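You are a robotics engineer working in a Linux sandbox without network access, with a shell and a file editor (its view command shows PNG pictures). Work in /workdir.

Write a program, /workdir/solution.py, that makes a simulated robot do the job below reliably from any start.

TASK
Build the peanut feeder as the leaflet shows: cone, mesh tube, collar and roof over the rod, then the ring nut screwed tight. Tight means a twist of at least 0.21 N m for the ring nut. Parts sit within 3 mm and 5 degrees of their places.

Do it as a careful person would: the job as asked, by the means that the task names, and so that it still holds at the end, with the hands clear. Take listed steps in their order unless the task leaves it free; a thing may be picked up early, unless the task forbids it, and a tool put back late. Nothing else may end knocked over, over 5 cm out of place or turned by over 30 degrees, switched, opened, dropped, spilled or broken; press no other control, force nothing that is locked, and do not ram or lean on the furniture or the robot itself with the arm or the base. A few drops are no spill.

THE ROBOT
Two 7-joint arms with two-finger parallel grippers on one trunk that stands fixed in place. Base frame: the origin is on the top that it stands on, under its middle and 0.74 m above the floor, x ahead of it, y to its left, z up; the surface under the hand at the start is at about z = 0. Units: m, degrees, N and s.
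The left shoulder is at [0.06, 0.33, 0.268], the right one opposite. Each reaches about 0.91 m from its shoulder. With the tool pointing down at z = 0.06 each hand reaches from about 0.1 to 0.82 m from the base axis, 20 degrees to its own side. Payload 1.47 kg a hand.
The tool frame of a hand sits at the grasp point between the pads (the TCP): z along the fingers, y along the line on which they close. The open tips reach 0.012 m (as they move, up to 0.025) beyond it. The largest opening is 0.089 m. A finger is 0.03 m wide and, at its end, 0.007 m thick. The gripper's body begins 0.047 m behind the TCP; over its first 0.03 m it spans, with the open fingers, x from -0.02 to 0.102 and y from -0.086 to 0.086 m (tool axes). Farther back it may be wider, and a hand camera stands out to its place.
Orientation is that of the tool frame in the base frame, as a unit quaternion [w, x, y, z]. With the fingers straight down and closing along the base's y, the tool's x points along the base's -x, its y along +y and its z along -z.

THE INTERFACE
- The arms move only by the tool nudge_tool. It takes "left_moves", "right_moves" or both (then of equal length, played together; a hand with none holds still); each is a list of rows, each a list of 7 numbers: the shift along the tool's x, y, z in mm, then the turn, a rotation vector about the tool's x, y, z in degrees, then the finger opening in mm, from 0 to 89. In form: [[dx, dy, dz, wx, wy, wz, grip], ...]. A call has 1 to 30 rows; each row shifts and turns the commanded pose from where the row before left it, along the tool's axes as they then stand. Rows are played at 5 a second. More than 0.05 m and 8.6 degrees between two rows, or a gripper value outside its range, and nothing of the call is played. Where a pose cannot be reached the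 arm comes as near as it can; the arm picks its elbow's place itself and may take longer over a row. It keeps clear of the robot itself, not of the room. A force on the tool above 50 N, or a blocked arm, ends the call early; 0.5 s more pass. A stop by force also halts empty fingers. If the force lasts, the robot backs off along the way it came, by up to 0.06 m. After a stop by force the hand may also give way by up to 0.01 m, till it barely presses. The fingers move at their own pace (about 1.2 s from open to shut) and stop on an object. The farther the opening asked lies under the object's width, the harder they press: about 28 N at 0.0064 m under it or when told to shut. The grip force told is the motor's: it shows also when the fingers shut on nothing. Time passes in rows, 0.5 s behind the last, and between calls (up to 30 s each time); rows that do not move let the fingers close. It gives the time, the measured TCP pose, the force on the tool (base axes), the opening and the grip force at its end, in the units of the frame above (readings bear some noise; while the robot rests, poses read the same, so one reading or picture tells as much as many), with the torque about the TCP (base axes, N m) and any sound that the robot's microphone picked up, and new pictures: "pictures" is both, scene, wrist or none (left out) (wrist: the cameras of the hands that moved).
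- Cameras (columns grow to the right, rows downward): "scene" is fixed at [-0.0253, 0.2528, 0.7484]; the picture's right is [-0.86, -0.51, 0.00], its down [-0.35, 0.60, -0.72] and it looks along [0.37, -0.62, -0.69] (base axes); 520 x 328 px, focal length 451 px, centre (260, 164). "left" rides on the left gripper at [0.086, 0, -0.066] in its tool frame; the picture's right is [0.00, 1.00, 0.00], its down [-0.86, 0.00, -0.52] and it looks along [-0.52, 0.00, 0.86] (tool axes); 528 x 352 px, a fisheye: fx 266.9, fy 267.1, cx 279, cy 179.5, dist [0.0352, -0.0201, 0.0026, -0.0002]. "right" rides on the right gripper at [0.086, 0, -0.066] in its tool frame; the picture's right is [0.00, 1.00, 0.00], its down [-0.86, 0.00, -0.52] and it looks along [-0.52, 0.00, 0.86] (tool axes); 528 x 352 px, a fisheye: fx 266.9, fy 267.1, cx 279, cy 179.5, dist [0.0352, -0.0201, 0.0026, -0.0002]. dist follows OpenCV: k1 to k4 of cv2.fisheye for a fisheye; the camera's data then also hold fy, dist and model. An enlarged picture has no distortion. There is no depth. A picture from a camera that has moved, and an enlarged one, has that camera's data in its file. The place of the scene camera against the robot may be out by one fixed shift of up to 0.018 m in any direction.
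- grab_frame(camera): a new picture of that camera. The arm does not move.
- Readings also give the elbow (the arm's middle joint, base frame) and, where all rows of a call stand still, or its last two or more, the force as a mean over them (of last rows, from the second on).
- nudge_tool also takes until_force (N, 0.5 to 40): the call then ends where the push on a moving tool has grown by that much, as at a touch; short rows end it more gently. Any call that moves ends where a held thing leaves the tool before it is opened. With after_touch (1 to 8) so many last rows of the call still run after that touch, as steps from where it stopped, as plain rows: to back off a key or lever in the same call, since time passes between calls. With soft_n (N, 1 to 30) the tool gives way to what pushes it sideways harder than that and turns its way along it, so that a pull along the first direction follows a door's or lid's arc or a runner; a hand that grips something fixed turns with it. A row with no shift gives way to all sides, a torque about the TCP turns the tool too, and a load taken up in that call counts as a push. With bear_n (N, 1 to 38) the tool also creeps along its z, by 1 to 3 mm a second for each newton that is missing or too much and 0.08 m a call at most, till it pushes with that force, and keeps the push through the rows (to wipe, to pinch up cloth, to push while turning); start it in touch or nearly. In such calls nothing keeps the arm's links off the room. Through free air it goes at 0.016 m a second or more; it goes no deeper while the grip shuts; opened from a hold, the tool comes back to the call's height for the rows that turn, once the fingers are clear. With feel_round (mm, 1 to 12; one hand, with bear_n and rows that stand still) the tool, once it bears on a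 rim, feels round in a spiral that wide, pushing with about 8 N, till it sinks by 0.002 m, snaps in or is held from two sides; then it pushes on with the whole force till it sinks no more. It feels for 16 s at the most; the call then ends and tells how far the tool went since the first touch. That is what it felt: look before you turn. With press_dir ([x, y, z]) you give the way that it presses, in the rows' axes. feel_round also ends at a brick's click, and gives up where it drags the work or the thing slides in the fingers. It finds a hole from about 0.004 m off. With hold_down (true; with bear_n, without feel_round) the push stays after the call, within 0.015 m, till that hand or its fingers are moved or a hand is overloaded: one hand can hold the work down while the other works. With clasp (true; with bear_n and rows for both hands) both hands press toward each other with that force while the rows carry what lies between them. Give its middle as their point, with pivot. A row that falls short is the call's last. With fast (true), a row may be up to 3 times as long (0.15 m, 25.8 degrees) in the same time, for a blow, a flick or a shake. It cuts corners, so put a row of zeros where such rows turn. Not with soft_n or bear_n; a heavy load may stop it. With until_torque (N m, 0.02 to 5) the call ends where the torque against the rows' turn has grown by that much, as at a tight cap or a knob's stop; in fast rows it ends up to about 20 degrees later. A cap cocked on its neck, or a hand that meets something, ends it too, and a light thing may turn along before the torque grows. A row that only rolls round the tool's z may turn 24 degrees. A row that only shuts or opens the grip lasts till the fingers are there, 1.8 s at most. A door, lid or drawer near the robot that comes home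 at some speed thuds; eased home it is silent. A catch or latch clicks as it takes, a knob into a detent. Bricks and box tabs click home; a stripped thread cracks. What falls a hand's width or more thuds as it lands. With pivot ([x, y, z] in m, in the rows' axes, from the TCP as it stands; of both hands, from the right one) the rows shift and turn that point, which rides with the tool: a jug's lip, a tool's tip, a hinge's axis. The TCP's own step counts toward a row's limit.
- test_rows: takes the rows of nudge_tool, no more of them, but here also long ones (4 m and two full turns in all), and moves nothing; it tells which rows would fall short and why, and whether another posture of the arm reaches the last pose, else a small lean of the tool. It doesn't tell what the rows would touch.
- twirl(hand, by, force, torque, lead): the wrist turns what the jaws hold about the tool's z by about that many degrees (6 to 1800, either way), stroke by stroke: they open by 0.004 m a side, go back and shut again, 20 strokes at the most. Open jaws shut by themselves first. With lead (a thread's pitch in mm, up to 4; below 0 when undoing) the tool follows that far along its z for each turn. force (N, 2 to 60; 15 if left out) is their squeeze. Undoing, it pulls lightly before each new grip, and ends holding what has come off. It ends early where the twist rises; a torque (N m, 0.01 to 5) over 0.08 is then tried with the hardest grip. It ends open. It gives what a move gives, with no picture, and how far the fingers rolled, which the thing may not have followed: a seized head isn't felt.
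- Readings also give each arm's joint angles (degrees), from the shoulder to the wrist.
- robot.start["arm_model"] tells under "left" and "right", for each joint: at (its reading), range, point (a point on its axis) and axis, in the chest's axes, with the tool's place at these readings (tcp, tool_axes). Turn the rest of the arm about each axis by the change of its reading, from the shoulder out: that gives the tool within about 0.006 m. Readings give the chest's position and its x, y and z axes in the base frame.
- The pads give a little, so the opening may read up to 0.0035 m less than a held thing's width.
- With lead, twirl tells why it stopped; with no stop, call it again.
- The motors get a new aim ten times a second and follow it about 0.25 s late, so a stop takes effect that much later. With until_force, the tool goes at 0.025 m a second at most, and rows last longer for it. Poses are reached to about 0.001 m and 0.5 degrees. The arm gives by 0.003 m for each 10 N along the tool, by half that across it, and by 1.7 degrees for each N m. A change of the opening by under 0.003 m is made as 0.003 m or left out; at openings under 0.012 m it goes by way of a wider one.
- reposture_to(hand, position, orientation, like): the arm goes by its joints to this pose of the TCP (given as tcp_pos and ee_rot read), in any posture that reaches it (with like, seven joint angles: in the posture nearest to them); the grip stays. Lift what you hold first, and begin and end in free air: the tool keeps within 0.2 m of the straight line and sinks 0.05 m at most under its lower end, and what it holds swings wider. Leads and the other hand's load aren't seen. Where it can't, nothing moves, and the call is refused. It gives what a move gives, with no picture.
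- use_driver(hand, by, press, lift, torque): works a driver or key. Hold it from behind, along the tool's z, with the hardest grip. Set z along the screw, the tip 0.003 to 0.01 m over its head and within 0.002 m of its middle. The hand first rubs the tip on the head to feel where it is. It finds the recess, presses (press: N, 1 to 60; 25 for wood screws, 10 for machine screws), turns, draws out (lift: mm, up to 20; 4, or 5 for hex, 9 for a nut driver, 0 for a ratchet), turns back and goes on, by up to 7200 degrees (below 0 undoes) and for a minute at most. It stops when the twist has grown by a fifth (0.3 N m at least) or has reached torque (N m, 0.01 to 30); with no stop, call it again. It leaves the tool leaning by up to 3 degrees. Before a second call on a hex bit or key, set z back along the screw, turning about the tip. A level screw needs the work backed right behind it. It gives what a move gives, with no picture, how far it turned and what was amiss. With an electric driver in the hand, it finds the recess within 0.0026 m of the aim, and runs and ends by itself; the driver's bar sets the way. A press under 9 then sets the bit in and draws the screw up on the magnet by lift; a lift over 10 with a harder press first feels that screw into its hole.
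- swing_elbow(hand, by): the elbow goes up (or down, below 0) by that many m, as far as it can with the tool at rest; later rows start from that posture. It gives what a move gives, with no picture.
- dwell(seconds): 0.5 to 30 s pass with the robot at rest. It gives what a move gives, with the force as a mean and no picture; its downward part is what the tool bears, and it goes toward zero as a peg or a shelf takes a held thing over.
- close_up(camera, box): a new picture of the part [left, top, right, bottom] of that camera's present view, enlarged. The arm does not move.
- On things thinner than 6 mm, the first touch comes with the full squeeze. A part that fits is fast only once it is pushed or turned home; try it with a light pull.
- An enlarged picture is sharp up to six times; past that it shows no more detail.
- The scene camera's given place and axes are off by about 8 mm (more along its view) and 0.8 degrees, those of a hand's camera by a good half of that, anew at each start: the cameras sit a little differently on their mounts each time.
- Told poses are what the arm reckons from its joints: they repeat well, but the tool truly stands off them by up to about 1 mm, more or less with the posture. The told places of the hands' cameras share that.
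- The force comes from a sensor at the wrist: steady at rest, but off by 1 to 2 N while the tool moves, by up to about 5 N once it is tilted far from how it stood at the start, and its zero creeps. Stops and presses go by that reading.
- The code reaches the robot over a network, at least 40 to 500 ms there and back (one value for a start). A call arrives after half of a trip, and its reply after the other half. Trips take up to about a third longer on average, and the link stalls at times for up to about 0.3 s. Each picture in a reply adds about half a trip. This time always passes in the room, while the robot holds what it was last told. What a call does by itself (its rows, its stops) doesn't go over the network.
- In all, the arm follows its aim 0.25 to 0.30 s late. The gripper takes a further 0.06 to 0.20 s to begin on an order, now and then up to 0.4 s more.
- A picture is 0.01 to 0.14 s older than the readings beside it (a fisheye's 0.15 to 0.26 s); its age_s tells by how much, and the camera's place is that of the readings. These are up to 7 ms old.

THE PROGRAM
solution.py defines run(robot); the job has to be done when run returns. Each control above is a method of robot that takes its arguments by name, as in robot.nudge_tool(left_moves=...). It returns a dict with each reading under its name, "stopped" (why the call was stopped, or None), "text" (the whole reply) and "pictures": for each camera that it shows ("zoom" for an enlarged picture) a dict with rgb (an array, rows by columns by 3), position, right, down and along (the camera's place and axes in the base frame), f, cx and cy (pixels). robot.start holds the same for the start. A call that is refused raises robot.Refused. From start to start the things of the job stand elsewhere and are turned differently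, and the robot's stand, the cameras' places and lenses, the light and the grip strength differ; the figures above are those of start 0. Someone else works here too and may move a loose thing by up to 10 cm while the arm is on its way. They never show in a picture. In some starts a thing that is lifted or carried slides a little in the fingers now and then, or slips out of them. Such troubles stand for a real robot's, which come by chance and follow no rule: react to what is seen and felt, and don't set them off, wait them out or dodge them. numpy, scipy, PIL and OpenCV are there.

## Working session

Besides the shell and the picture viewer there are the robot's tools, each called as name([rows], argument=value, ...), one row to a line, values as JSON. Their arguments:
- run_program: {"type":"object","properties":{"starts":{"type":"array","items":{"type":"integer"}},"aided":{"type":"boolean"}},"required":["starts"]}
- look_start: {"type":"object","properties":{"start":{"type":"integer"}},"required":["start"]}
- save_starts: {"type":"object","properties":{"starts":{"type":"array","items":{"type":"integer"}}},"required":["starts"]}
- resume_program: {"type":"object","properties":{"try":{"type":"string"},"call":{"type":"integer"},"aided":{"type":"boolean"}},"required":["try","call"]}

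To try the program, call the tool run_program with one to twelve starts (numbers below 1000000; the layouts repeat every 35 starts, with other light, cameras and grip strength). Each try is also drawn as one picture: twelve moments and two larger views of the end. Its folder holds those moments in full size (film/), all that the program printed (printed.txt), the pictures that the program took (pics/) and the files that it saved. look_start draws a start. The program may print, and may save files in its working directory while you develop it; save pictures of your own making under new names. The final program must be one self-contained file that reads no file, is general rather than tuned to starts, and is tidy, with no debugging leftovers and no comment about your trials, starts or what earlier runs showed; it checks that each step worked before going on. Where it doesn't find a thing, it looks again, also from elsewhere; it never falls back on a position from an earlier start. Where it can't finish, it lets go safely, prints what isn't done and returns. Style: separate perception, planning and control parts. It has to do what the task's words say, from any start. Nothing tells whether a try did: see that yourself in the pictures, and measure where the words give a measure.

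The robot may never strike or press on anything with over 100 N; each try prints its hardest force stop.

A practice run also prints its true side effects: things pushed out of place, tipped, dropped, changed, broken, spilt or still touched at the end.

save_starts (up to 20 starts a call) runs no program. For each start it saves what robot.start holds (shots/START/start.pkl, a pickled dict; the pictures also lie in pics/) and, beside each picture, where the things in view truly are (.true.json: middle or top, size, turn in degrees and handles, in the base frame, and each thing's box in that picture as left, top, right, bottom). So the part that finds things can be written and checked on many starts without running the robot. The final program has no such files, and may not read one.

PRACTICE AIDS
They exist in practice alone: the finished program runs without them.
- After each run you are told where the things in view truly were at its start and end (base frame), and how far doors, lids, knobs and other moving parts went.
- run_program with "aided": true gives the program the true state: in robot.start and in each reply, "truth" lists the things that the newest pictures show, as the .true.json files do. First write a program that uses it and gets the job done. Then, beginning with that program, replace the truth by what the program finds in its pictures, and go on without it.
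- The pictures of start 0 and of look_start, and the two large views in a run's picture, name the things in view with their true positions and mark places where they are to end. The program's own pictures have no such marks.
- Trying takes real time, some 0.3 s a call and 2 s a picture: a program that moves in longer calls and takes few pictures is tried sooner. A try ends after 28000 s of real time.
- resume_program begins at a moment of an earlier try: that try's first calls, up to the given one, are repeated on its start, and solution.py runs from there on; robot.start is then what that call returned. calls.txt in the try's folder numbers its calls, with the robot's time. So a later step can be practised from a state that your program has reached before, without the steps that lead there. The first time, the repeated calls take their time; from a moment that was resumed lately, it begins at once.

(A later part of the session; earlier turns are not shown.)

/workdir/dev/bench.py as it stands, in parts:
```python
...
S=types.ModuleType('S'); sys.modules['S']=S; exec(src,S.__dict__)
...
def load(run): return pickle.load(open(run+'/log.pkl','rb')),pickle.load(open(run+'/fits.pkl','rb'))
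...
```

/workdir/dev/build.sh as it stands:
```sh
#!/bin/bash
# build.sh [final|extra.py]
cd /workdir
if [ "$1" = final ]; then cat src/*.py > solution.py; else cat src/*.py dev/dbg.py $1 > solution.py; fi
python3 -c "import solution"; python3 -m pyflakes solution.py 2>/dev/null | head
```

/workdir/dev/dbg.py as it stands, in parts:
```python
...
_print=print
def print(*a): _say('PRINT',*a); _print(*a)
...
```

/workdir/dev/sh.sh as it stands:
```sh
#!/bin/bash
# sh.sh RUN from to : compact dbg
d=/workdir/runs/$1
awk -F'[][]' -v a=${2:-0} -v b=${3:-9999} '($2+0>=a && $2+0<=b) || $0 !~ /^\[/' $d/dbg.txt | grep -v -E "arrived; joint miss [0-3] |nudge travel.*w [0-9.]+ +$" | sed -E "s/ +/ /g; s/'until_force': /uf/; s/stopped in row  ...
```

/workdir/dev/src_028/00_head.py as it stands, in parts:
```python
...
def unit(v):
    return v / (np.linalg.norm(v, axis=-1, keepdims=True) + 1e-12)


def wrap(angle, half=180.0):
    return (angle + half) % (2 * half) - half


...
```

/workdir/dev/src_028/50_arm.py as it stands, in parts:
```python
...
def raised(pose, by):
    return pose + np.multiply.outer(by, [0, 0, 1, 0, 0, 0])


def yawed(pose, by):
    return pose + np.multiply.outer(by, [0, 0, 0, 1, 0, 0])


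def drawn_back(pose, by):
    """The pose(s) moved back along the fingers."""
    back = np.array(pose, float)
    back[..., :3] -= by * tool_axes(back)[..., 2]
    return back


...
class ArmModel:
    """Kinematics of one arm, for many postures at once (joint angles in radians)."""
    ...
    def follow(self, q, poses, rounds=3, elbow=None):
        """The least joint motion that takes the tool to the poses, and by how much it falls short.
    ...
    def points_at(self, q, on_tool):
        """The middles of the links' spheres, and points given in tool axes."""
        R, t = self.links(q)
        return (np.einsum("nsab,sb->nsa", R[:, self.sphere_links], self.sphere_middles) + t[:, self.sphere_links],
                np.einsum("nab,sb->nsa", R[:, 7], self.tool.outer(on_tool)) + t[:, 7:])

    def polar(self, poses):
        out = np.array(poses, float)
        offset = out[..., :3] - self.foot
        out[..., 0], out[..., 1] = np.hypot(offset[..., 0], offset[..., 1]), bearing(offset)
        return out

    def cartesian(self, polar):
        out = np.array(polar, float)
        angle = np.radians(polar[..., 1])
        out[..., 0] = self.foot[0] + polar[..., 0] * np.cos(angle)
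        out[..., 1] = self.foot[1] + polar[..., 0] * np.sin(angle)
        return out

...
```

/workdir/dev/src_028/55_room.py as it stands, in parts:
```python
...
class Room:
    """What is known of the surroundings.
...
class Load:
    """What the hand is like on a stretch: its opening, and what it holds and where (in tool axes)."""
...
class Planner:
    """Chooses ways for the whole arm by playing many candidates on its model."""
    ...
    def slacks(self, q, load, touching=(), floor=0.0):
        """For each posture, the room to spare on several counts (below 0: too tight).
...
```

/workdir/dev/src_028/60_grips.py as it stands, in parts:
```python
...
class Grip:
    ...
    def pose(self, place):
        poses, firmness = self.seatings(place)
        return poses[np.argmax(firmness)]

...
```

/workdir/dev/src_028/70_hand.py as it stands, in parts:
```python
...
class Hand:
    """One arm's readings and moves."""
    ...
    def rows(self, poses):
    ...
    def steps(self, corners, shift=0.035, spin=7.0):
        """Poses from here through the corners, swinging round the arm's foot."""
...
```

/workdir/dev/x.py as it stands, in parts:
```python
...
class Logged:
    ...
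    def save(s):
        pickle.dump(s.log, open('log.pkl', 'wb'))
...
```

View /workdir/runs/028_start22/film.png

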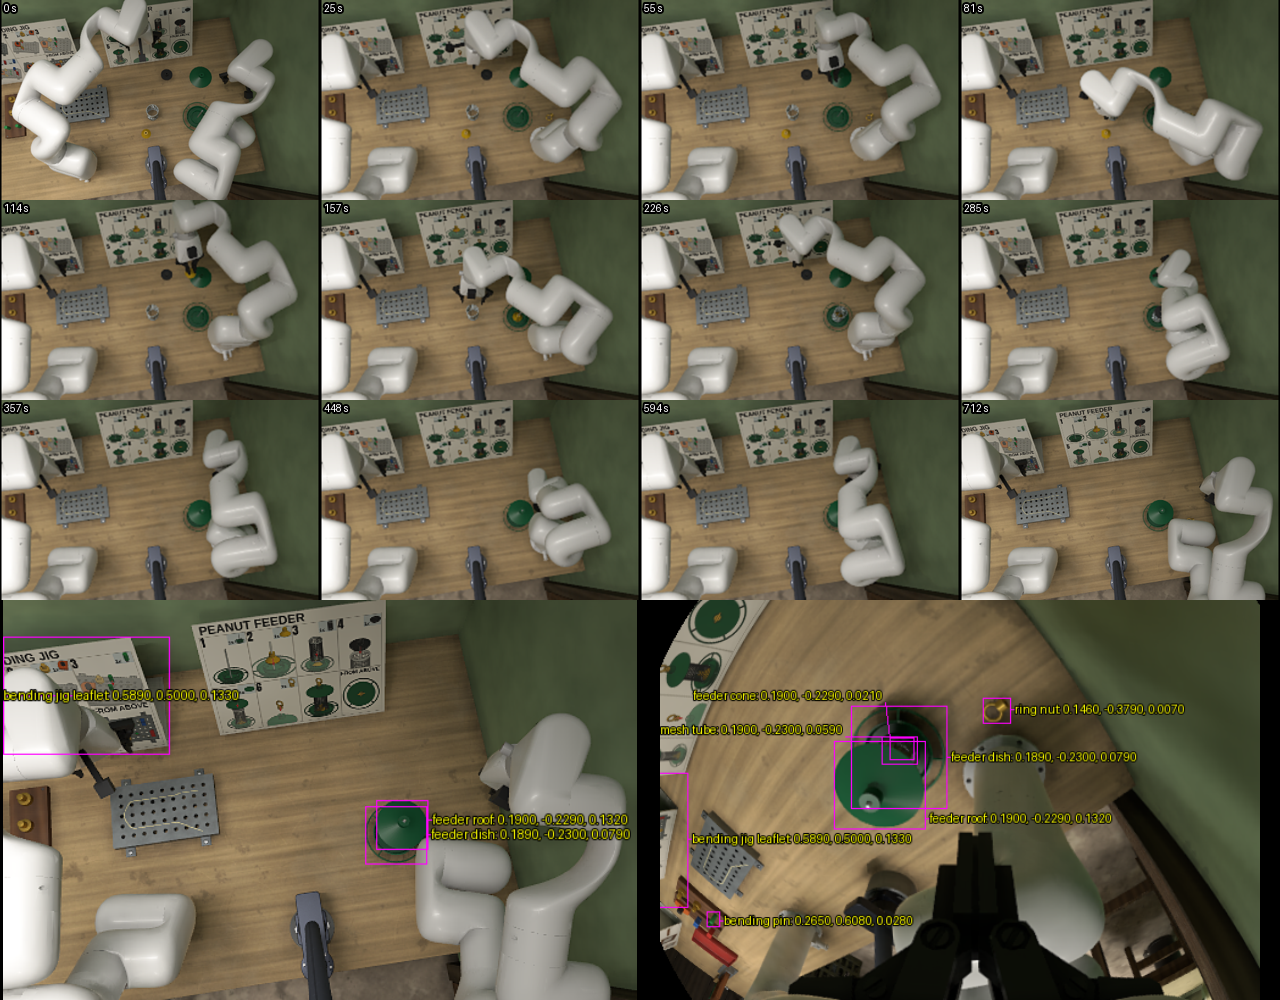

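```bash
cd /workdir && grep -n -i -B3 -A12 "anywhere" dev/src_027/*.py | cut -c1-200 | head -120; cat dev/nw.py dev/t_rt.py dev/t_plan.py; grep -l test_rows dev/*.py
```

```text
dev/src_027/15_parts.py-2-    """Where the fingers can take a part: between two heights on its axis, where it is `width` wide (in mm).
dev/src_027/15_parts.py-3-
dev/src_027/15_parts.py-4-    They close on a "round" piece, on a ring's "rim" or "faces", on both sides of a thin "shell",
dev/src_027/15_parts.py:5:    or from "anywhere" on the whole part.
dev/src_027/15_parts.py-6-    """
dev/src_027/15_parts.py-7-
dev/src_027/15_parts.py-8-    def __init__(self, low, high, width, kind="round"):
dev/src_027/15_parts.py-9-        self.span, self.width, self.kind = np.array([low, high]) / 1000, width / 1000, kind
dev/src_027/15_parts.py-10-
dev/src_027/15_parts.py-11-    def closing(self, place):
dev/src_027/15_parts.py-12-        """The line along which the fingers have to close, or None if any level one will do."""
dev/src_027/15_parts.py-13-        if self.kind in ("rim", "faces"):
dev/src_027/15_parts.py-14-            return place.R[:, int(self.kind == "faces")]
dev/src_027/15_parts.py:15:        if self.kind == "anywhere" or place.on_end:
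dev/src_027/15_parts.py-16-            return None
dev/src_027/15_parts.py-17-        across = unit(np.cross(UP, place.R[:, 2]))
dev/src_027/15_parts.py-18-        return np.cross(across, UP) if self.kind == "shell" else across
dev/src_027/15_parts.py-19-
dev/src_027/15_parts.py-20-
dev/src_027/15_parts.py-21-class Part(Shape):
dev/src_027/15_parts.py-22-    """A shape that goes over the rod, till its foot is at the height `seat`.
dev/src_027/15_parts.py-23-
dev/src_027/15_parts.py-24-    It goes there held by one of its `handles`, best with the hand leaning by `lean`.
dev/src_027/15_parts.py-25-    The `spare` handles serve to move or turn it when it lies badly.
dev/src_027/15_parts.py-26-    """
dev/src_027/15_parts.py-27-
--
dev/src_027/15_parts.py-48-DISH = Shape("dish", "green", [(46, 0), (54, 14.7)], [((0, 0, 12), (0, 0, 1), 70, 2)])
dev/src_027/15_parts.py-49-ROD = Shape("rod", "steel", [(3, 0), (3, 157), (2, 158)])
dev/src_027/15_parts.py-50-CONE = Part("cone", "yellow", [(23, 0), (23, 2), (9, 18), (9, 33)], bore=3.5, rests=(0, 113, 180),
dev/src_027/15_parts.py:51:            seat=4, lean=35, handles=[Handle(21, 33, 18)], spare=[Handle(0, 2, 46), Handle(12, 13, 46, "anywhere")])
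dev/src_027/15_parts.py-52-TUBE = Mesh("mesh tube", "steel", [(27.4, 0), (27.4, 55), (27.4, 110)], bore=25.4, rests=(0, 90),
dev/src_027/15_parts.py-53-            seat=4, lean=20, handles=[Handle(94, 110, 56)])
dev/src_027/15_parts.py-54-COLLAR = Part("collar", "black", [(23, 0), (25, 8), (29, 8), (29, 12), (9, 12), (9, 24)], bore=3.5,
dev/src_027/15_parts.py-55-              rests=(0, 90, 147, 180), seat=106, lean=10, handles=[Handle(14, 24, 18)],
dev/src_027/15_parts.py:56:              spare=[Handle(8, 12, 58), Handle(10, 11, 58, "anywhere")])
dev/src_027/15_parts.py-57-ROOF = Part("roof", "green", [(56, 0), (56, 1.8), (12, 20), (12, 36)], bore=3.5, rests=(0, 142, 180),
dev/src_027/15_parts.py-58-            seat=114, lean=5, handles=[Handle(22, 36, 24)], spare=[Handle(0, 2, 2.5, "shell")])
dev/src_027/15_parts.py-59-NUT = Part("ring nut", "brass", [(9, 0), (9, 12)], [((0, 0, 23.5), (0, 1, 0), 12.25, 2.75)], rests=(104, 0),
dev/src_027/15_parts.py-60-           seat=154, lean=15, handles=[Handle(23, 24, 30, "rim"), Handle(22, 36, 5.5, "faces")],
dev/src_027/15_parts.py:61:           spare=[Handle(19, 20, 39, "anywhere")])
dev/src_027/15_parts.py-62-PARTS = (CONE, TUBE, COLLAR, ROOF, NUT)
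dev/src_027/15_parts.py-63-
dev/src_027/15_parts.py-64-RING_THICKNESS, RING_WIDTH = 0.0055, 0.03
dev/src_027/15_parts.py-65-THREAD_PITCH = 0.001
dev/src_027/15_parts.py-66-THREAD_LENGTH = 0.004
--
dev/src_027/55_room.py-26-    """What is known of the surroundings.
dev/src_027/55_room.py-27-
dev/src_027/55_room.py-28-    `places` holds the dish and the loose parts; `stack` lists what rides on the dish, with heights.
dev/src_027/55_room.py:29:    The parts in `upset` may have fallen, so they may lie anywhere and in any way.
dev/src_027/55_room.py-30-    """
dev/src_027/55_room.py-31-    right_wall: float
dev/src_027/55_room.py-32-    front_wall: float
dev/src_027/55_room.py-33-    leaflets: list = field(default_factory=list)
dev/src_027/55_room.py-34-    bare: np.ndarray = None
dev/src_027/55_room.py-35-    places: dict = field(default_factory=dict)
dev/src_027/55_room.py-36-    stack: list = field(default_factory=lambda: [(DISH, 0.0), (ROD, 0.0)])
dev/src_027/55_room.py-37-    last_seen: dict = field(default_factory=dict)
dev/src_027/55_room.py-38-    upset: set = field(default_factory=set)
dev/src_027/55_room.py-39-
dev/src_027/55_room.py-40-    def lose(self, shape, place=None):
dev/src_027/55_room.py-41-        """Forget a thing's place, but keep it, or else the given one, as the first at which to search."""
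--
dev/src_027/60_grips.py-27-    @property
dev/src_027/60_grips.py-28-    def detour(self):
dev/src_027/60_grips.py-29-        """What it costs if the part has to be laid down and taken again before it can go over the rod."""
dev/src_027/60_grips.py:30:        return 0 if self.handle in self.part.handles else DETOUR + 6 * (self.handle.kind == "anywhere")
dev/src_027/60_grips.py-31-
dev/src_027/60_grips.py-32-    def caught(self, opening):
dev/src_027/60_grips.py-33-        """Whether fingers that have shut to this opening hold the handle."""
dev/src_027/60_grips.py:34:        if self.handle.kind == "anywhere":
dev/src_027/60_grips.py-35-            return opening > 0.004
dev/src_027/60_grips.py-36-        return abs(opening - self.handle.width + 0.0005) < min(0.003, 0.6 * self.handle.width)
dev/src_027/60_grips.py-37-
dev/src_027/60_grips.py-38-    def angles(self, place):
dev/src_027/60_grips.py-39-        """The hand's angles, squared up to the part where that matters."""
dev/src_027/60_grips.py-40-        closing = self.handle.closing(place)
dev/src_027/60_grips.py-41-        return self.yaw + (0 if closing is None else wrap(bearing(closing) + 90 - self.yaw, 90)), self.lean, 0.0
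dev/src_027/60_grips.py-42-
dev/src_027/60_grips.py-43-    def seatings(self, place):
dev/src_027/60_grips.py-44-        """Poses for the shut fingers, and how well the handle lies on the pads in each.
dev/src_027/60_grips.py-45-
dev/src_027/60_grips.py-46-        That is below 0 where the fingers would meet the table or the rest of the part, or close askew.
dev/src_027/60_grips.py-47-        """
dev/src_027/60_grips.py-48-        handle, tip, angles = self.handle, finger_reach(self.handle.width), self.angles(place)
dev/src_027/60_grips.py-49-        contacts = place.outer(np.outer(np.linspace(*handle.span, 5), UP))
dev/src_027/60_grips.py:50:        if handle.kind == "anywhere":
dev/src_027/60_grips.py-51-            contacts[:, 2] = 0.006
dev/src_027/60_grips.py-52-        across, depth = np.meshgrid(np.arange(-0.016, 0.0161, 0.001), np.arange(0, 0.0145, 0.0005))
dev/src_027/60_grips.py-53-        poses = pose_with(np.column_stack([across.ravel(), 0 * across.ravel(), tip - depth.ravel()]), contacts[2], *angles)
dev/src_027/60_grips.py-54-        R = tool_axes(angles)
dev/src_027/60_grips.py-55-        edges = [(x, 0) for x in np.linspace(-1, 1, 13)] + [(x, back) for x in (-1, 1) for back in (0.004, 0.01, 0.018)]
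dev/src_027/60_grips.py-56-        outline = poses[:, None, :3] + np.array([(PAD_HALF_WIDTH * x, handle.width / 2 + 0.001, tip - back) for x, back in edges]) @ R.T
dev/src_027/60_grips.py-57-        closing = handle.closing(place)
dev/src_027/60_grips.py-58-        clear = (outline[..., 2].min(axis=1) > 0.0004) & (closing is None or abs(closing[2]) < 0.25)
dev/src_027/60_grips.py:59:        if handle.kind != "anywhere":
dev/src_027/60_grips.py-60-            clear &= self.part.distance(place.inner(outline)).min(axis=1) > 0.0009
dev/src_027/60_grips.py-61-        local = (contacts - poses[:, None, :3]) @ R
dev/src_027/60_grips.py-62-        margins = np.minimum(0.6 * (PAD_HALF_WIDTH - np.abs(local[..., 0])), tip - local[..., 2])
dev/src_027/60_grips.py-63-        return poses, np.where(clear, np.sqrt(np.clip(margins / 0.009, 0, 1)).mean(axis=1) - np.abs(across.ravel()) - depth.ravel(), -1)
dev/src_027/60_grips.py-64-
dev/src_027/60_grips.py-65-    def pose(self, place):
dev/src_027/60_grips.py-66-        poses, firmness = self.seatings(place)
dev/src_027/60_grips.py-67-        return poses[np.argmax(firmness)]
dev/src_027/60_grips.py-68-
dev/src_027/60_grips.py-69-    def firmness(self, place):
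dev/src_027/60_grips.py-70-        return self.seatings(place)[1].max()
dev/src_027/60_grips.py-71-
dev/src_027/60_grips.py-72-    def squared(self, seat):
dev/src_027/60_grips.py-73-        """The part's place in tool axes once the pads have pushed its handle into line."""
dev/src_027/60_grips.py:74:        if self.handle.kind in ("shell", "anywhere"):
dev/src_027/60_grips.py-75-            return seat
dev/src_027/60_grips.py-76-        axis, held_at = unit(seat.R[:, 2] * [1, 0, 1]), self.handle.span.mean() * UP
dev/src_027/60_grips.py-77-        R = turn(np.degrees(np.cross(seat.R[:, 2], axis))) @ seat.R
dev/src_027/60_grips.py-78-        return Frame(seat.outer(held_at) * [1, 0, 1] - R @ held_at, R)
dev/src_027/60_grips.py-79-
dev/src_027/60_grips.py-80-
dev/src_027/60_grips.py-81-class Pinch(Grip):
dev/src_027/60_grips.py-82-    """The fingers on both faces of an overturned roof, at the highest point of its rim."""
import sys; from bench import *
np.set_printoptions(precision=3,suppress=True,linewidth=170)
def state(g,k=0):
    run=runs(g)[-1]; d=pickle.load(open(run+'/noway.pkl','rb'))[k]; st=pickle.load(open(run+'/log.pkl','rb'))[0][2]; F=lambda f:S.Frame(*f)
    room=S.Room(*d['walls'],[S.Leaflet(F(f),w) for f,w in d['leaflets']],d['bare'],{SH[n]:F(f) for n,f in d['places'].items()},[(SH[n],h) for n,h in d['stack']])
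    o,n,f=d['load']; return S.Planner(S.ArmModel(st,'right'),room),d,S.Load(o,n and SH[n],f and F(f)),[SH[n] for n in d['touching']]
def why(pl,q,way,load,touch=()):
    rec={}; f=pl.slacks
    def g(q,load,touching=(),floor=0):
        r=f(q,load,touching,floor)
        for k,v in r.items(): rec[k]=min(rec.get(k,1),v.min())
        return r
    pl.slacks=g; q2,l=pl.play(q,way[None],load,touch); del pl.slacks
    return q2[0],{'least':round(1000*l[0]),**{k:round(1000*v) for k,v in rec.items() if v<.005}}
if __name__=='__main__':
    pl,d,load,touch=state(sys.argv[1]); q,start=d['q'],d['start']
    print({k:round(1000*v[0]) for k,v in pl.slacks(q[None],load).items()})
    for i in np.argsort(d['costs'])[:3]:
        st=d['stretches'][i]; print('cost %.1f'%d['costs'][i],st[0],st[-1])
        for w in list(pl.ways(start,st[0],load))[::7]:
            q2,r=why(pl,q,w,load); print('   ',r,np.degrees(q2).round(),why(pl,q2,S.yawed(st,w[-1,3]-st[0,3]),load,touch)[1])
from nw import *
for a in sys.argv[1:]:
    g,k=a.split(':'); pl,d,load,touch=state(g,int(k)); t=time.time()
    try:
        r=pl.route(d['q'],d['start'],d['stretches'],d['costs'],load,touch); print(a,'cost %.1f min %.1f'%(r.cost,d['costs'].min()),np.degrees(d['q']).round(),None if r.postures is None else np.degrees(r.postures).round().tolist())
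    except S.NoWay as e:
        print(a,e)
        if touch and touch[0] is not S.DISH:
            st,c=S.draggings(pl,touch[0]); print('drag',c.min(),st[c.argmin()],pl.room.places[touch[0]].p,time.time()-t)
    print('  %.1fs'%(time.time()-t))
exec(open('/workdir/dev/z10.py').read().split('if __name__')[0]); from lay import layout
def true_room(s):
    T=layout(s); st=pickle.load(open(f'/workdir/shots/{s}/start.pkl','rb')); rb=Rb(); rb.start=st
    A=ArmModel(st,'right'); h=Hand(rb,'right',A); room=Room(right_edge([Eyes(rb,h).first]),.7)
    for n,t in T.items():
        if n in NAMES: room.places[NAMES[n]]=true_place(NAMES[n],t)
        elif 'leaflet' in n:
            R=turn([0,0,t['yaw']+90]); room.leaflets.append(Leaflet(Frame(np.array(t['centre'])*[1,1,0]-R[:,0]*.0965,R)))
    room.front_wall=max([l.foot.p[0] for l in room.leaflets],default=.5)+.205
    return A,h,room
def one(s):
    A,h,room=true_room(s); pl=Planner(A,room); o='%2d r%.2f'%(s,np.linalg.norm(room.places[DISH].p-A.foot))
    for part in PARTS:
        g,S,c=grip_choices(pl,part); i=c.argmin(); P0=room.places[part]; load=Load(g[i].opening,part,tool_frame(g[i].pose(P0)).inverse()@P0); r=np.linalg.norm((room.places[part].p-A.foot)[:2])
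        room.places.pop(part); t=threadings(pl,load)[1].min()
        o+=' | %s %.2f L%d%s %.1f/%.1f'%(part.name[:2],r,g[i].lean,'e' if g[i].detour else ('(%d)'%load.upright[0] if part is NUT else ''),c[i],t); room.stack.append((part,part.seat))
    return o+' | scr %.1f'%strokes(pl)[1].min()
if len(sys.argv)>1 and sys.argv[1]=='all':
    import multiprocessing as mp; t=time.time()
    for o in mp.Pool(2).map(one,[int(a) for a in sys.argv[2:]] or range(35)): print(o)
    print(time.time()-t)
dev/e1.py
dev/e2.py
```

```bash
cd /workdir && bash dev/sh.sh 027_start22 150 330 190 | grep -E "PRINT|NOWAY|route|STOP|set_fing" | tail -50
```

```text
[150] route to [187.0,-227.0,225.0,0.0,10.0,0.0] cost 1.4 min 1.1 slack 23 cpu 60
[158] lower<lower_to_seat<thread 10 {uf7} t 359.6 p [187.9,-227.7,147.1] F [-0.1,0.4,-0.3] Tz 0.02 w 18.0 STOP9 the force on the tool changed by as much as was asked; the commanded pose now 
[159] set_fingers<release<thread 1 t 361.0 p [187.9,-227.7,147.1] F [0.1,0.1,-0.4] Tz 0.02 w 34.1 
[160] NOWAY from [ 0.188 -0.228 0.196 -0.074 10.098 -0.467] [ 154. 80. -141. 160. 36. 105. -14.] min cost 3.3 [ 0.165 -0.085 0.265 -80.104 -30. 0. ]
[160] PRINT Trying again to put on the collar: no safe way for the arm.
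[160] route to [302.0,-130.0,319.0,39.0,25.0,0.0] cost 2.1 min 2.1 slack 31 cpu 63
[166] route to [290.0,-119.0,319.0,42.0,25.0,0.0] cost 2.1 min 2.1 slack 43 cpu 76
[172] NOWAY from [ 0.289 -0.119 0.318 42.113 25.267 0.321] [ 138. 36. -116. 111. 20. 110. -29.] min cost 319.9 [ 0.224 -0.259 0.19 15.466 35. 0. ]
[172] PRINT Trying again to put on the collar: no safe way for the arm.
[172] route to [293.0,-297.0,360.0,-3.0,25.0,0.0] cost 5.9 min 5.6 slack 43 cpu 95
[175] NOWAY from [ 0.293 -0.297 0.361 -2.944 24.711 0.059] [ 124. 38. -139. 117. 16. 117. -20.] min cost 321.8 [ 0.074 -0.134 0.197 128.236 28. 0. ]
[175] PRINT Trying again to put on the collar: no safe way for the arm.
[175] route to [167.0,-81.0,279.0,66.0,25.0,0.0] cost 1.8 min 1.8 slack 26 cpu 102
[179] NOWAY from [ 0.166 -0.081 0.278 66.063 25.313 0.063] [ 162. 53. -121. 123. 27. 110. -41.] min cost 322.1 [ 0.161 -0.356 0.187 -99.179 8. 0. ]
[179] PRINT Trying again to put on the collar: no safe way for the arm.
[179] route to [314.0,-341.0,319.0,-3.0,25.0,0.0] cost 3.0 min 3.0 slack 26 cpu 116
[185] route to [191.0,-373.0,402.0,-19.0,0.0,0.0] cost 2.1 min 1.5 slack 14 cpu 130
[191] route to [290.0,-119.0,319.0,42.0,25.0,0.0] cost 2.1 min 2.1 slack 14 cpu 145
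[197] NOWAY from [ 0.29 -0.12 0.32 42.269 24.794 -0.075] [ 131. 46. -116. 110. 25. 114. -37.] min cost 320.0 [ 0.225 -0.258 0.19 15.564 35. 0. ]
[197] PRINT Trying again to put on the collar: no safe way for the arm.
[197] route to [294.0,-295.0,360.0,-3.0,25.0,0.0] cost 5.8 min 5.5 slack 49 cpu 161
[200] NOWAY from [ 0.293 -0.295 0.359 -3.257 24.954 -0.134] [ 114. 44. -135. 116. 19. 120. -26.] min cost 321.7 [ 0.074 -0.134 0.197 127.374 28. 0. ]
[200] PRINT Trying again to put on the collar: no safe way for the arm.
[200] route to [178.0,-55.0,319.0,66.0,25.0,0.0] cost 2.1 min 1.8 slack 30 cpu 167
[204] NOWAY from [ 0.178 -0.054 0.32 66.398 24.735 0.175] [ 156. 50. -119. 112. 26. 115. -40.] min cost 321.7 [ 0.155 -0.367 0.188 76.908 -15. 0. ]
[204] PRINT Trying again to put on the collar: no safe way for the arm.
[204] route to [314.0,-321.0,319.0,1.0,25.0,0.0] cost 3.0 min 3.0 slack 30 cpu 180
[207] NOWAY from [ 0.314 -0.322 0.32 1.243 25.409 -0.307] [ 117. 37. -132. 121. 15. 110. -26.] min cost 26.1 [ -0.055 -0.163 0.19 -15. -45. 0. ]
[207] PRINT Trying again to put on the collar: no safe way for the arm.
[207] route to [159.0,-35.0,360.0,71.0,25.0,0.0] cost 2.5 min 2.1 slack 29 cpu 191
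[211] NOWAY from [ 0.158 -0.035 0.36 70.74 24.867 -0.333] [ 156. 47. -118. 102. 25. 121. -40.] min cost 319.2 [ 0.241 -0.117 0.189 256.939 -60. 0. ]
[211] PRINT Trying again to put on the collar: no safe way for the arm.
[211] route to [344.0,-292.0,319.0,7.0,25.0,0.0] cost 3.1 min 2.9 slack 30 cpu 203
[216] NOWAY from [ 0.345 -0.292 0.319 6.965 25.209 0.383] [ 114. 34. -124. 115. 17. 109. -26.] min cost 7.4 [ -0.095 -0.204 0.196 -184.521 45. 0. ]
[216] PRINT Trying again to put on the collar: no safe way for the arm.
[216] route to [181.0,-65.0,360.0,57.0,25.0,0.0] cost 2.9 min 2.1 slack 33 cpu 213
[219] NOWAY from [ 0.18 -0.066 0.358 57.458 25.207 -0.556] [ 151. 50. -122. 106. 26. 123. -36.] min cost 322.4 [ 0.148 -0.372 0.189 -117.193 25. 0. ]
[219] PRINT Trying again to put on the collar: no safe way for the arm.
[219] route to [358.0,-270.0,360.0,11.0,25.0,0.0] cost 3.2 min 3.2 slack 33 cpu 225
[224] NOWAY from [ 0.358 -0.27 0.359 10.503 25.138 0.344] [ 113. 30. -121. 106. 16. 115. -24.] min cost 7.4 [ -0.073 -0.172 0.196 -17.89 -45. 0. ]
[224] PRINT Trying again to put on the collar: no safe way for the arm.
[224] PRINT Stopped: could not put on the collar. Not done: put on the collar,put on the roof,put on the ring nut,tighten the nut.
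```

```bash
cd /workdir && grep -E "drag" runs/028_start34/dbg.txt | head -5; cat > dev/x2.py <<'E'
def _run(robot):
    h=Hand(robot,'right',ArmModel(robot.start,'right')); h.asked_opening=0.043
    near=np.array([0.1808,-0.2661,0.0641,120,45,0]); h.pose[3]=120
    for poses in ([near],[near,drawn_back(near,-0.05)],[near,drawn_back(near,-0.01)],[raised(h.pose,0.05),yawed(raised(h.pose,0.05),-90)]):
        r=robot._r.test_rows(right_moves=h.rows(poses)); _print({k:v for k,v in r.items() if k!='truth'})
E
bash dev/build.sh dev/x2.py
```

```text
[139]    nudge travel<drag<fetch 20  t 302.2 p [340.1, -543.7, 192.4] F [1.4, 0.9, -0.8] Tz -0.13 w 0.0  
[140]    nudge travel<drag<fetch 12  t 305.6 p [432.3, -492.2, 193.3] F [1.1, 0.4, 0.6] Tz -0.1 w 0.0  
[141]    nudge go<drag<fetch 6 {'until_force': 8} t 312.9 p [432.1, -585.0, 60.9] F [1.0, 0.6, 0.6] Tz -0.1 w 0.0  
[142]    nudge lower<drag<fetch 25 {'until_force': 3} t 317.6 p [432.5, -582.9, 35.5] F [1.4, 0.5, 1.0] Tz -0.12 w 0.0 stopped in row 19 (right hand): the force on the tool changed by as much as was asked; the commanded pose now lies on the row's line, as far along as  
[143]    nudge drag<fetch<put_on 1  t 318.6 p [432.7, -583.0, 35.5] F [0.4, 0.7, 2.6] Tz -0.08 w 0.0  
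```

resume_program(try="028_start29", call=134, aided=true)

```text
start 29: the program ran to its end; ended at 304 s after 4 calls; force stops 0; side effects: none; picture: runs/029_start29/film.png
truly, at the start (base frame, m): feeder dish middle [0.433, -0.102, 0.079], turned -100.0 degrees; feeder cone middle [0.214, 0.003, 0.017], turned -72.0 degrees; mesh tube middle [0.473, 0.037, 0.055], turned 86.0 degrees; tube collar middle [0.218, -0.108, 0.012], turned -107.0 degrees; feeder roof middle [0.335, -0.314, 0.018], turned 81.0 degrees; ring nut middle [0.205, -0.309, 0.007], turned -150.0 degrees; peanut feeder leaflet middle [0.638, -0.144, 0.133], turned -91.0 degrees
truly, at the end (base frame, m): feeder dish middle [0.433, -0.102, 0.079], turned -100.0 degrees; feeder cone middle [0.433, -0.102, 0.021], turned 157.0 degrees; mesh tube middle [0.433, -0.102, 0.059], turned 71.0 degrees; tube collar middle [0.433, -0.101, 0.118], turned -33.0 degrees; feeder roof middle [0.434, -0.102, 0.132], turned -159.0 degrees; ring nut middle [0.205, -0.309, 0.007], turned -150.0 degrees; bending pin middle [0.315, 0.558, 0.028], turned -90.0 degrees; bending jig leaflet middle [0.639, 0.45, 0.133], turned -90.0 degrees; brass roller middle [0.385, 0.586, 0.028], turned -90.0 degrees; brass roller middle [0.45, 0.586, 0.028], turned -90.0 degrees; bending pin middle [0.315, 0.608, 0.028], turned -90.0 degrees
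{'stopped': None, 'text': 'every row is in reach', 'every row is in reach': '', 'pictures': {}}
{'stopped': None, 'text': "right hand would fall short: row 2 (row 2: the arm would meet the robot's body; short by 0.05 m and 0.0 degrees; no clear posture reaches the last pose from here; it does with the tool turned by [-11.0, 18.0, -21.0] degrees about the base axes)", 'right hand would fall short': "row 2 (row 2: the arm would meet the robot's body; short by 0.05 m and 0.0 degrees; no clear posture reaches the last pose from here; it does with the tool turned by [-11.0, 18.0, -21.0] degrees about the base axes)", 'pictures': {}}
{'stopped': None, 'text': "right hand would fall short: row 2 (row 2: the arm would meet the robot's body; short by 0.01 m and 0.0 degrees; no clear posture reaches the last pose from here; it does with the tool turned by [-5.0, 9.0, -11.0] degrees about the base axes)", 'right hand would fall short': "row 2 (row 2: the arm would meet the robot's body; short by 0.01 m and 0.0 degrees; no clear posture reaches the last pose from here; it does with the tool turned by [-5.0, 9.0, -11.0] degrees about the base axes)", 'pictures': {}}
{'stopped': None, 'text': 'every row is in reach', 'every row is in reach': '', 'pictures': {}}
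```

```bash
cd /workdir && cat > dev/x2.py <<'E'
def _run(robot):
    h=Hand(robot,'right',ArmModel(robot.start,'right')); h.asked_opening=0.043; A=h.arm
    h.follow(h.steps([np.array([0.3,-0.25,0.25,20,0,0.])])); _print(h.pose,np.degrees(h.q))
    rng=np.random.default_rng(0); out=[]
    for k in range(220):
        az=rng.uniform(-30,60); yaw=az+rng.uniform(-140,140); lean=rng.choice([0,0,15,30,45,-15,-30,-45]); bank=rng.choice([0,0,0,20,-20]); z=rng.choice([0.025,0.025,0.07,0.17]); op=rng.choice([0.02,0.043,0.06,0.085])
        h.asked_opening=op
        P=[A.cartesian(np.array([r,az,zz,yaw,lean,bank])) for r,zz in ((0.3,0.2),(0.26,z),(0.05,z))]
        t=robot._r.test_rows(right_moves=h.rows(P))['text']; out.append((np.array(P),op,t))
    pickle.dump((h.q,h.pose,out),open('probe.pkl','wb'))
E
bash dev/build.sh dev/x2.py
```

```text
(no output)
```

resume_program(try="028_start29", call=134)

```text
start 29: the program ran to its end; ended at 391 s after 221 calls; force stops 0; side effects: none; picture: runs/030_start29/film.png
truly, at the start (base frame, m): feeder dish middle [0.433, -0.102, 0.079], turned -100.0 degrees; feeder cone middle [0.214, 0.003, 0.017], turned -72.0 degrees; mesh tube middle [0.473, 0.037, 0.055], turned 86.0 degrees; tube collar middle [0.218, -0.108, 0.012], turned -107.0 degrees; feeder roof middle [0.335, -0.314, 0.018], turned 81.0 degrees; ring nut middle [0.205, -0.309, 0.007], turned -150.0 degrees; peanut feeder leaflet middle [0.638, -0.144, 0.133], turned -91.0 degrees
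truly, at the end (base frame, m): feeder dish middle [0.433, -0.102, 0.079], turned -100.0 degrees; feeder cone middle [0.433, -0.102, 0.021], turned 157.0 degrees; mesh tube middle [0.433, -0.102, 0.059], turned 71.0 degrees; feeder roof middle [0.434, -0.102, 0.132], turned -159.0 degrees; ring nut middle [0.205, -0.309, 0.007], turned -150.0 degrees; bending pin middle [0.315, 0.558, 0.028], turned -90.0 degrees; bending jig leaflet middle [0.639, 0.45, 0.133], turned -90.0 degrees; brass roller middle [0.385, 0.586, 0.028], turned -90.0 degrees; brass roller middle [0.45, 0.586, 0.028], turned -90.0 degrees; bending pin middle [0.315, 0.608, 0.028], turned -90.0 degrees
[   0.1556   -0.1602    0.2046 -189.9027   36.6454    0.3468] [141.1 -64.7 -28.  163.9 -47.4 108.7 -38.3]
```

```bash
cd /workdir && sed -i 's/    h.follow(h.steps(\[np.array(\[0.3,-0.25,0.25,20,0,0.\])\]))/    h.pose[3]=120; h.follow(h.steps([np.array([0.3,-0.25,0.25,20,0,0.])]))/' dev/x2.py && bash dev/build.sh dev/x2.py
```

```text
(no output)
```

resume_program(try="028_start29", call=134)

```text
start 29: the program ran to its end; ended at 392 s after 221 calls; force stops 0; side effects: none; picture: runs/031_start29/film.png
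truly, at the start (base frame, m): feeder dish middle [0.433, -0.102, 0.079], turned -100.0 degrees; feeder cone middle [0.214, 0.003, 0.017], turned -72.0 degrees; mesh tube middle [0.473, 0.037, 0.055], turned 86.0 degrees; tube collar middle [0.218, -0.108, 0.012], turned -107.0 degrees; feeder roof middle [0.335, -0.314, 0.018], turned 81.0 degrees; ring nut middle [0.205, -0.309, 0.007], turned -150.0 degrees; peanut feeder leaflet middle [0.638, -0.144, 0.133], turned -91.0 degrees
truly, at the end (base frame, m): feeder dish middle [0.433, -0.102, 0.079], turned -100.0 degrees; feeder cone middle [0.433, -0.102, 0.021], turned 157.0 degrees; mesh tube middle [0.433, -0.102, 0.059], turned 71.0 degrees; feeder roof middle [0.434, -0.102, 0.132], turned -159.0 degrees; ring nut middle [0.205, -0.309, 0.007], turned -150.0 degrees; bending pin middle [0.315, 0.558, 0.028], turned -90.0 degrees; bending jig leaflet middle [0.639, 0.45, 0.133], turned -90.0 degrees; brass roller middle [0.385, 0.586, 0.028], turned -90.0 degrees; brass roller middle [0.45, 0.586, 0.028], turned -90.0 degrees; bending pin middle [0.315, 0.608, 0.028], turned -90.0 degrees; peanut feeder leaflet middle [0.638, -0.144, 0.133], turned -91.0 degrees
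[ 0.2053 -0.1597  0.221  74.9961 24.4234 -0.1734] [110.7 -41.2 -43.7 141.8 -24.8  97.    8.8]
```

```bash
cd /workdir && cat runs/031_start29/dbg.txt | cut -c1-300 | head; cat > dev/t_self.py <<'E'
from bench import *
import re
np.set_printoptions(precision=3,suppress=True,linewidth=170)
L=pickle.load(open('/workdir/runs/031_start29/log.pkl','rb')); print(L[1][2]['text'][-700:])
q0,p0,out=pickle.load(open('/workdir/runs/031_start29/probe.pkl','rb'))
from collections import Counter
print(Counter(re.sub(r'[-0-9.]+','#',t)[:150] for _,_,t in out).most_common(12))
E
cd dev && python3 t_self.py
```

```text
[1]    nudge _run<run<<module> 16  t 306.3 p [205.3, -159.7, 221.0] F [0.4, -0.1, -0.1] Tz -0.01 w 42.8 stopped in row 9 (right hand): the arm was blocked (forearm on something outside); the commanded pose is now the measured one 
[1] cpu 1
3, -0.1597, 0.221]
right_ee_rot: [0.13, 0.776, 0.595, -0.167]
right_contact_force: [0.4, -0.1, -0.1]
right_ft_torque: [0.0, 0.07, -0.01]
right_grip_width: 0.0428
right_finger_force: 0.1
right_joint angles: [110.7, -41.2, -43.7, 141.8, -24.8, 97.0, 8.8]
right_elbow: [0.152, -0.4709, 0.513]
right joints allow a turn about the tool's z of: [190.0, -250.0]
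the right forearm leant on something, up to 54 N
chest position: [0.0001, -0.0001, 0.2677]
chest axes: [[1.0, 0.0, 0.0], [0.0, 1.0, 0.0], [0.0, 0.0, 1.0]]
hardest press of base, trunk or arm so far: 54 N
stops so far: 1
stopped in row 9 (right hand): the arm was blocked (forearm on something outside); the commanded pose is now the measured one
[("right hand would fall short: row # (row #: the arm would meet the robot's body; short by # m and # degrees; no clear posture reaches the last pose fro", 150), ('right hand would fall short: row # (row #: joint # at its end (# is at the shoulder); short by # m and # degrees; no clear posture reaches the last po', 33), ('right hand would fall short: row # (row #: joint #, # at its end (# is at the shoulder); short by # m and # degrees; no clear posture reaches the last', 16), ('right hand would fall short: row #, # (row #: joint # at its end (# is at the shoulder); short by # m and # degrees; no clear posture reaches the last', 6), ('right hand would fall short: row #, # (row #: joint #, # at its end (# is at the shoulder); short by # m and # degrees; no clear posture reaches the l', 5), ("right hand would fall short: row #, # (row #: the arm would meet the robot's body; short by # m and # degrees; no clear posture reaches the last pose ", 4), ('right hand would fall short: row #, #, # (row #: joint #, # at its end (# is at the shoulder); short by # m and # degrees; no clear posture reaches th', 4), ("right hand would fall short: row #, #, # (row #: the arm would meet the robot's body; short by # m and # degrees; no clear posture reaches the last po", 2)]
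```

```bash
cd /workdir && grep "room " runs/028_start29/dbg.txt; cat >> dev/t_self.py <<'E'
st=pickle.load(open('/workdir/runs/028_start29/log.pkl','rb'))[0][2]; A=S.ArmModel(st,'right')
links,_=A.points_at(q0[None],np.zeros((1,3))); print('min y of links',(links[0,:,1]-A.sphere_radii).min(), A.sphere_links[np.argmin(links[0,:,1]-A.sphere_radii)])
pl=S.Planner(A,S.Room(-2,2)); rows=[]
for P,op,t in out:
    m=re.search(r"fall short: row 3 \(row 3: the arm would meet the robot's body; short by ([0-9.]+) m and ([0-9.]+) deg",t)
    if not m: continue
    s=float(m[1]); p=P[2].copy(); p[:3]+=s*S.unit(P[1,:3]-P[2,:3])
    q=q0[None]
    for a,b in ((p0,P[0]),(P[0],P[1]),(P[1],p)):
        for u in np.linspace(0,1,12)[1:]: q,sh=A.follow(q,(a+u*(b-a))[None])
    sl=pl.slacks(q,S.Load(op)); pol=A.polar(p)
    rows.append([pol[0],p[2],S.wrap(pol[3]-pol[1]),p[4],p[5],op,sl['hand and column'][0],sl['hand and upper arm'][0],sl['joints'][0],np.degrees(q[0,3]),float(m[2])]+list(q[0]))
R=np.array(rows); np.save('/tmp/self.npy',R); m=np.minimum(R[:,6],R[:,7]); print(len(R),np.percentile(m,[0,10,25,50,75,90,100]))
for r in R[np.argsort(-m)][::4]: print((r[:11]*[1000,1000,1,1,1,1000,1000,1000,1000,1,1]).round().astype(int))
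E
cd dev && python3 t_self.py | tail -42
```

```text
[17] room -0.548 0.75 [([0.54, -0.145], 0), ([0.525, 0.46], 4)]
[23] room -0.548 0.745 [([0.535, -0.145], 0), ([0.54, 0.465], 0)]
stopped in row 9 (right hand): the arm was blocked (forearm on something outside); the commanded pose is now the measured one
[("right hand would fall short: row # (row #: the arm would meet the robot's body; short by # m and # degrees; no clear posture reaches the last pose fro", 150), ('right hand would fall short: row # (row #: joint # at its end (# is at the shoulder); short by # m and # degrees; no clear posture reaches the last po', 33), ('right hand would fall short: row # (row #: joint #, # at its end (# is at the shoulder); short by # m and # degrees; no clear posture reaches the last', 16), ('right hand would fall short: row #, # (row #: joint # at its end (# is at the shoulder); short by # m and # degrees; no clear posture reaches the last', 6), ('right hand would fall short: row #, # (row #: joint #, # at its end (# is at the shoulder); short by # m and # degrees; no clear posture reaches the l', 5), ("right hand would fall short: row #, # (row #: the arm would meet the robot's body; short by # m and # degrees; no clear posture reaches the last pose ", 4), ('right hand would fall short: row #, #, # (row #: joint #, # at its end (# is at the shoulder); short by # m and # degrees; no clear posture reaches th', 4), ("right hand would fall short: row #, #, # (row #: the arm would meet the robot's body; short by # m and # degrees; no clear posture reaches the last po", 2)]
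min y of links -0.5355036116335269 4
150 [-0.059  0.001  0.011  0.02   0.03   0.038  0.096]
[ 239   25 -116  -30   20   85  101   96  -49  166    0]
[191  25 -21   0   0  85  41  59  -6 180   0]
[192  25 112  15   0  20  39  57  -8 181   0]
[183  25   3   0   0  85  39  57  -8 181   0]
[232  25  84  15 -20  85  38  56  -8 181   0]
[231  70 130   0 -20  43  37  54 -60 181   0]
[192  25 -68 -30   0  85  34  52 -11 182   0]
[131  25 -72   0 -20  20  33  76   4 177   0]
[110  70 -21  15 -20  85  33  77   4 177   0]
[131  25  44 -15  20  43  31  56  -8 181   0]
[116  70 -31  45   0  85  29 118  50 161   0]
[137 170  83 -15   0  20  27  47  -7 172   0]
[ 118  170 -136  -30    0   43   26   41   39  165    0]
[ 122   25 -104    0  -20   20   25   58   -7  180    0]
[131 170  34   0   0  60  25  43  12 174   0]
[112 170   7  15 -20  60  23  41  30 168   0]
[131  25  45  15   0  60  22  53 -10 181   0]
[121  25 -48  45 -20  20  22 125  56 159   0]
[246  70  64 -45 -20  85  20  58  -7 180   0]
[104 170 -35   0 -20  43  19  43  25 170   0]
[154  25 107  45   0  60  19  78   5 176   0]
[116  25 123 -45   0  20  18 106 -34 159   0]
[143  25 -64  15   0  20  17  35 -21 185   0]
[129 170  96 -30   0  43  16  50 -16 167   0]
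[145  25 -75 -45 -20  85  15  99  27 169   0]
[110 170  60  30  20  60  14  52  62 157   0]
[108 170 -48  45   0  60  13  73  52 161   0]
[121  25  70  30  20  60  12 111  39 165   0]
[144 170 -59 -30   0  60  11  39  -2 179   0]
[104  25 -18  15 -20  43   9  62  -5 180   0]
[ 134  170 -131  -30   20   20    8   24   16  169    0]
[113  25 137 -30   0  85   5  94  -4 169   0]
[ 164   25 -119   45    0   60    4   30  -24  186    0]
[154 170 -96  30  20  85   1  44 -14 183   0]
[120 170 -92  15 -20  85   0  23  36 166   0]
[147 170 -62 -45   0  85  -3  40  -2 179   0]
[211  25  27 -15 -20  43  -9  11 -36 190   0]
[202  25 -71   0  20  43 -30  -2 -45 193   0]
```

```bash
cd /workdir && cat > dev/t_self2.py <<'E'
from bench import *
np.set_printoptions(precision=3,suppress=True,linewidth=170)
q0,p0,out=pickle.load(open('/workdir/runs/031_start29/probe.pkl','rb'))
st=pickle.load(open('/workdir/runs/028_start29/log.pkl','rb'))[0][2]; A=S.ArmModel(st,'right')
links,_=A.points_at(q0[None],np.zeros((1,3)))
for i in np.argsort(links[0,:,1]-A.sphere_radii)[:8]: print(A.sphere_links[i],links[0,i],A.sphere_radii[i],A.sphere_middles[i]-A.foot)
R,t=A.links(q0[None]); print('wall normal in link4 axes',R[0,4].T@[0,-1,0],'link3',R[0,3].T@[0,-1,0])
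E
cd dev; python3 t_self2.py; ls ../runs/031_start29/film
```

```text
4 [ 0.225 -0.491  0.474] 0.045 [ 0.053 -0.085  0.561]
4 [ 0.201 -0.484  0.487] 0.045 [ 0.053 -0.057  0.561]
4 [ 0.176 -0.477  0.5  ] 0.045 [ 0.053 -0.028  0.561]
3 [ 0.152 -0.471  0.513] 0.048 [0.053 0.    0.561]
4 [ 0.152 -0.471  0.513] 0.045 [0.053 0.    0.561]
3 [ 0.137 -0.466  0.482] 0.048 [0.035 0.    0.531]
3 [ 0.122 -0.46   0.451] 0.048 [0.018 0.    0.5  ]
3 [ 0.107 -0.455  0.42 ] 0.048 [0.   0.   0.47]
wall normal in link4 axes [ 0.211 -0.231 -0.95 ] link3 [-0.753 -0.231  0.616]
00_301s.png
01_317s.png
02_317s.png
03_334s.png
04_334s.png
05_352s.png
06_352s.png
07_370s.png
08_370s.png
09_390s.png
10_390s.png
11_392s.png
```

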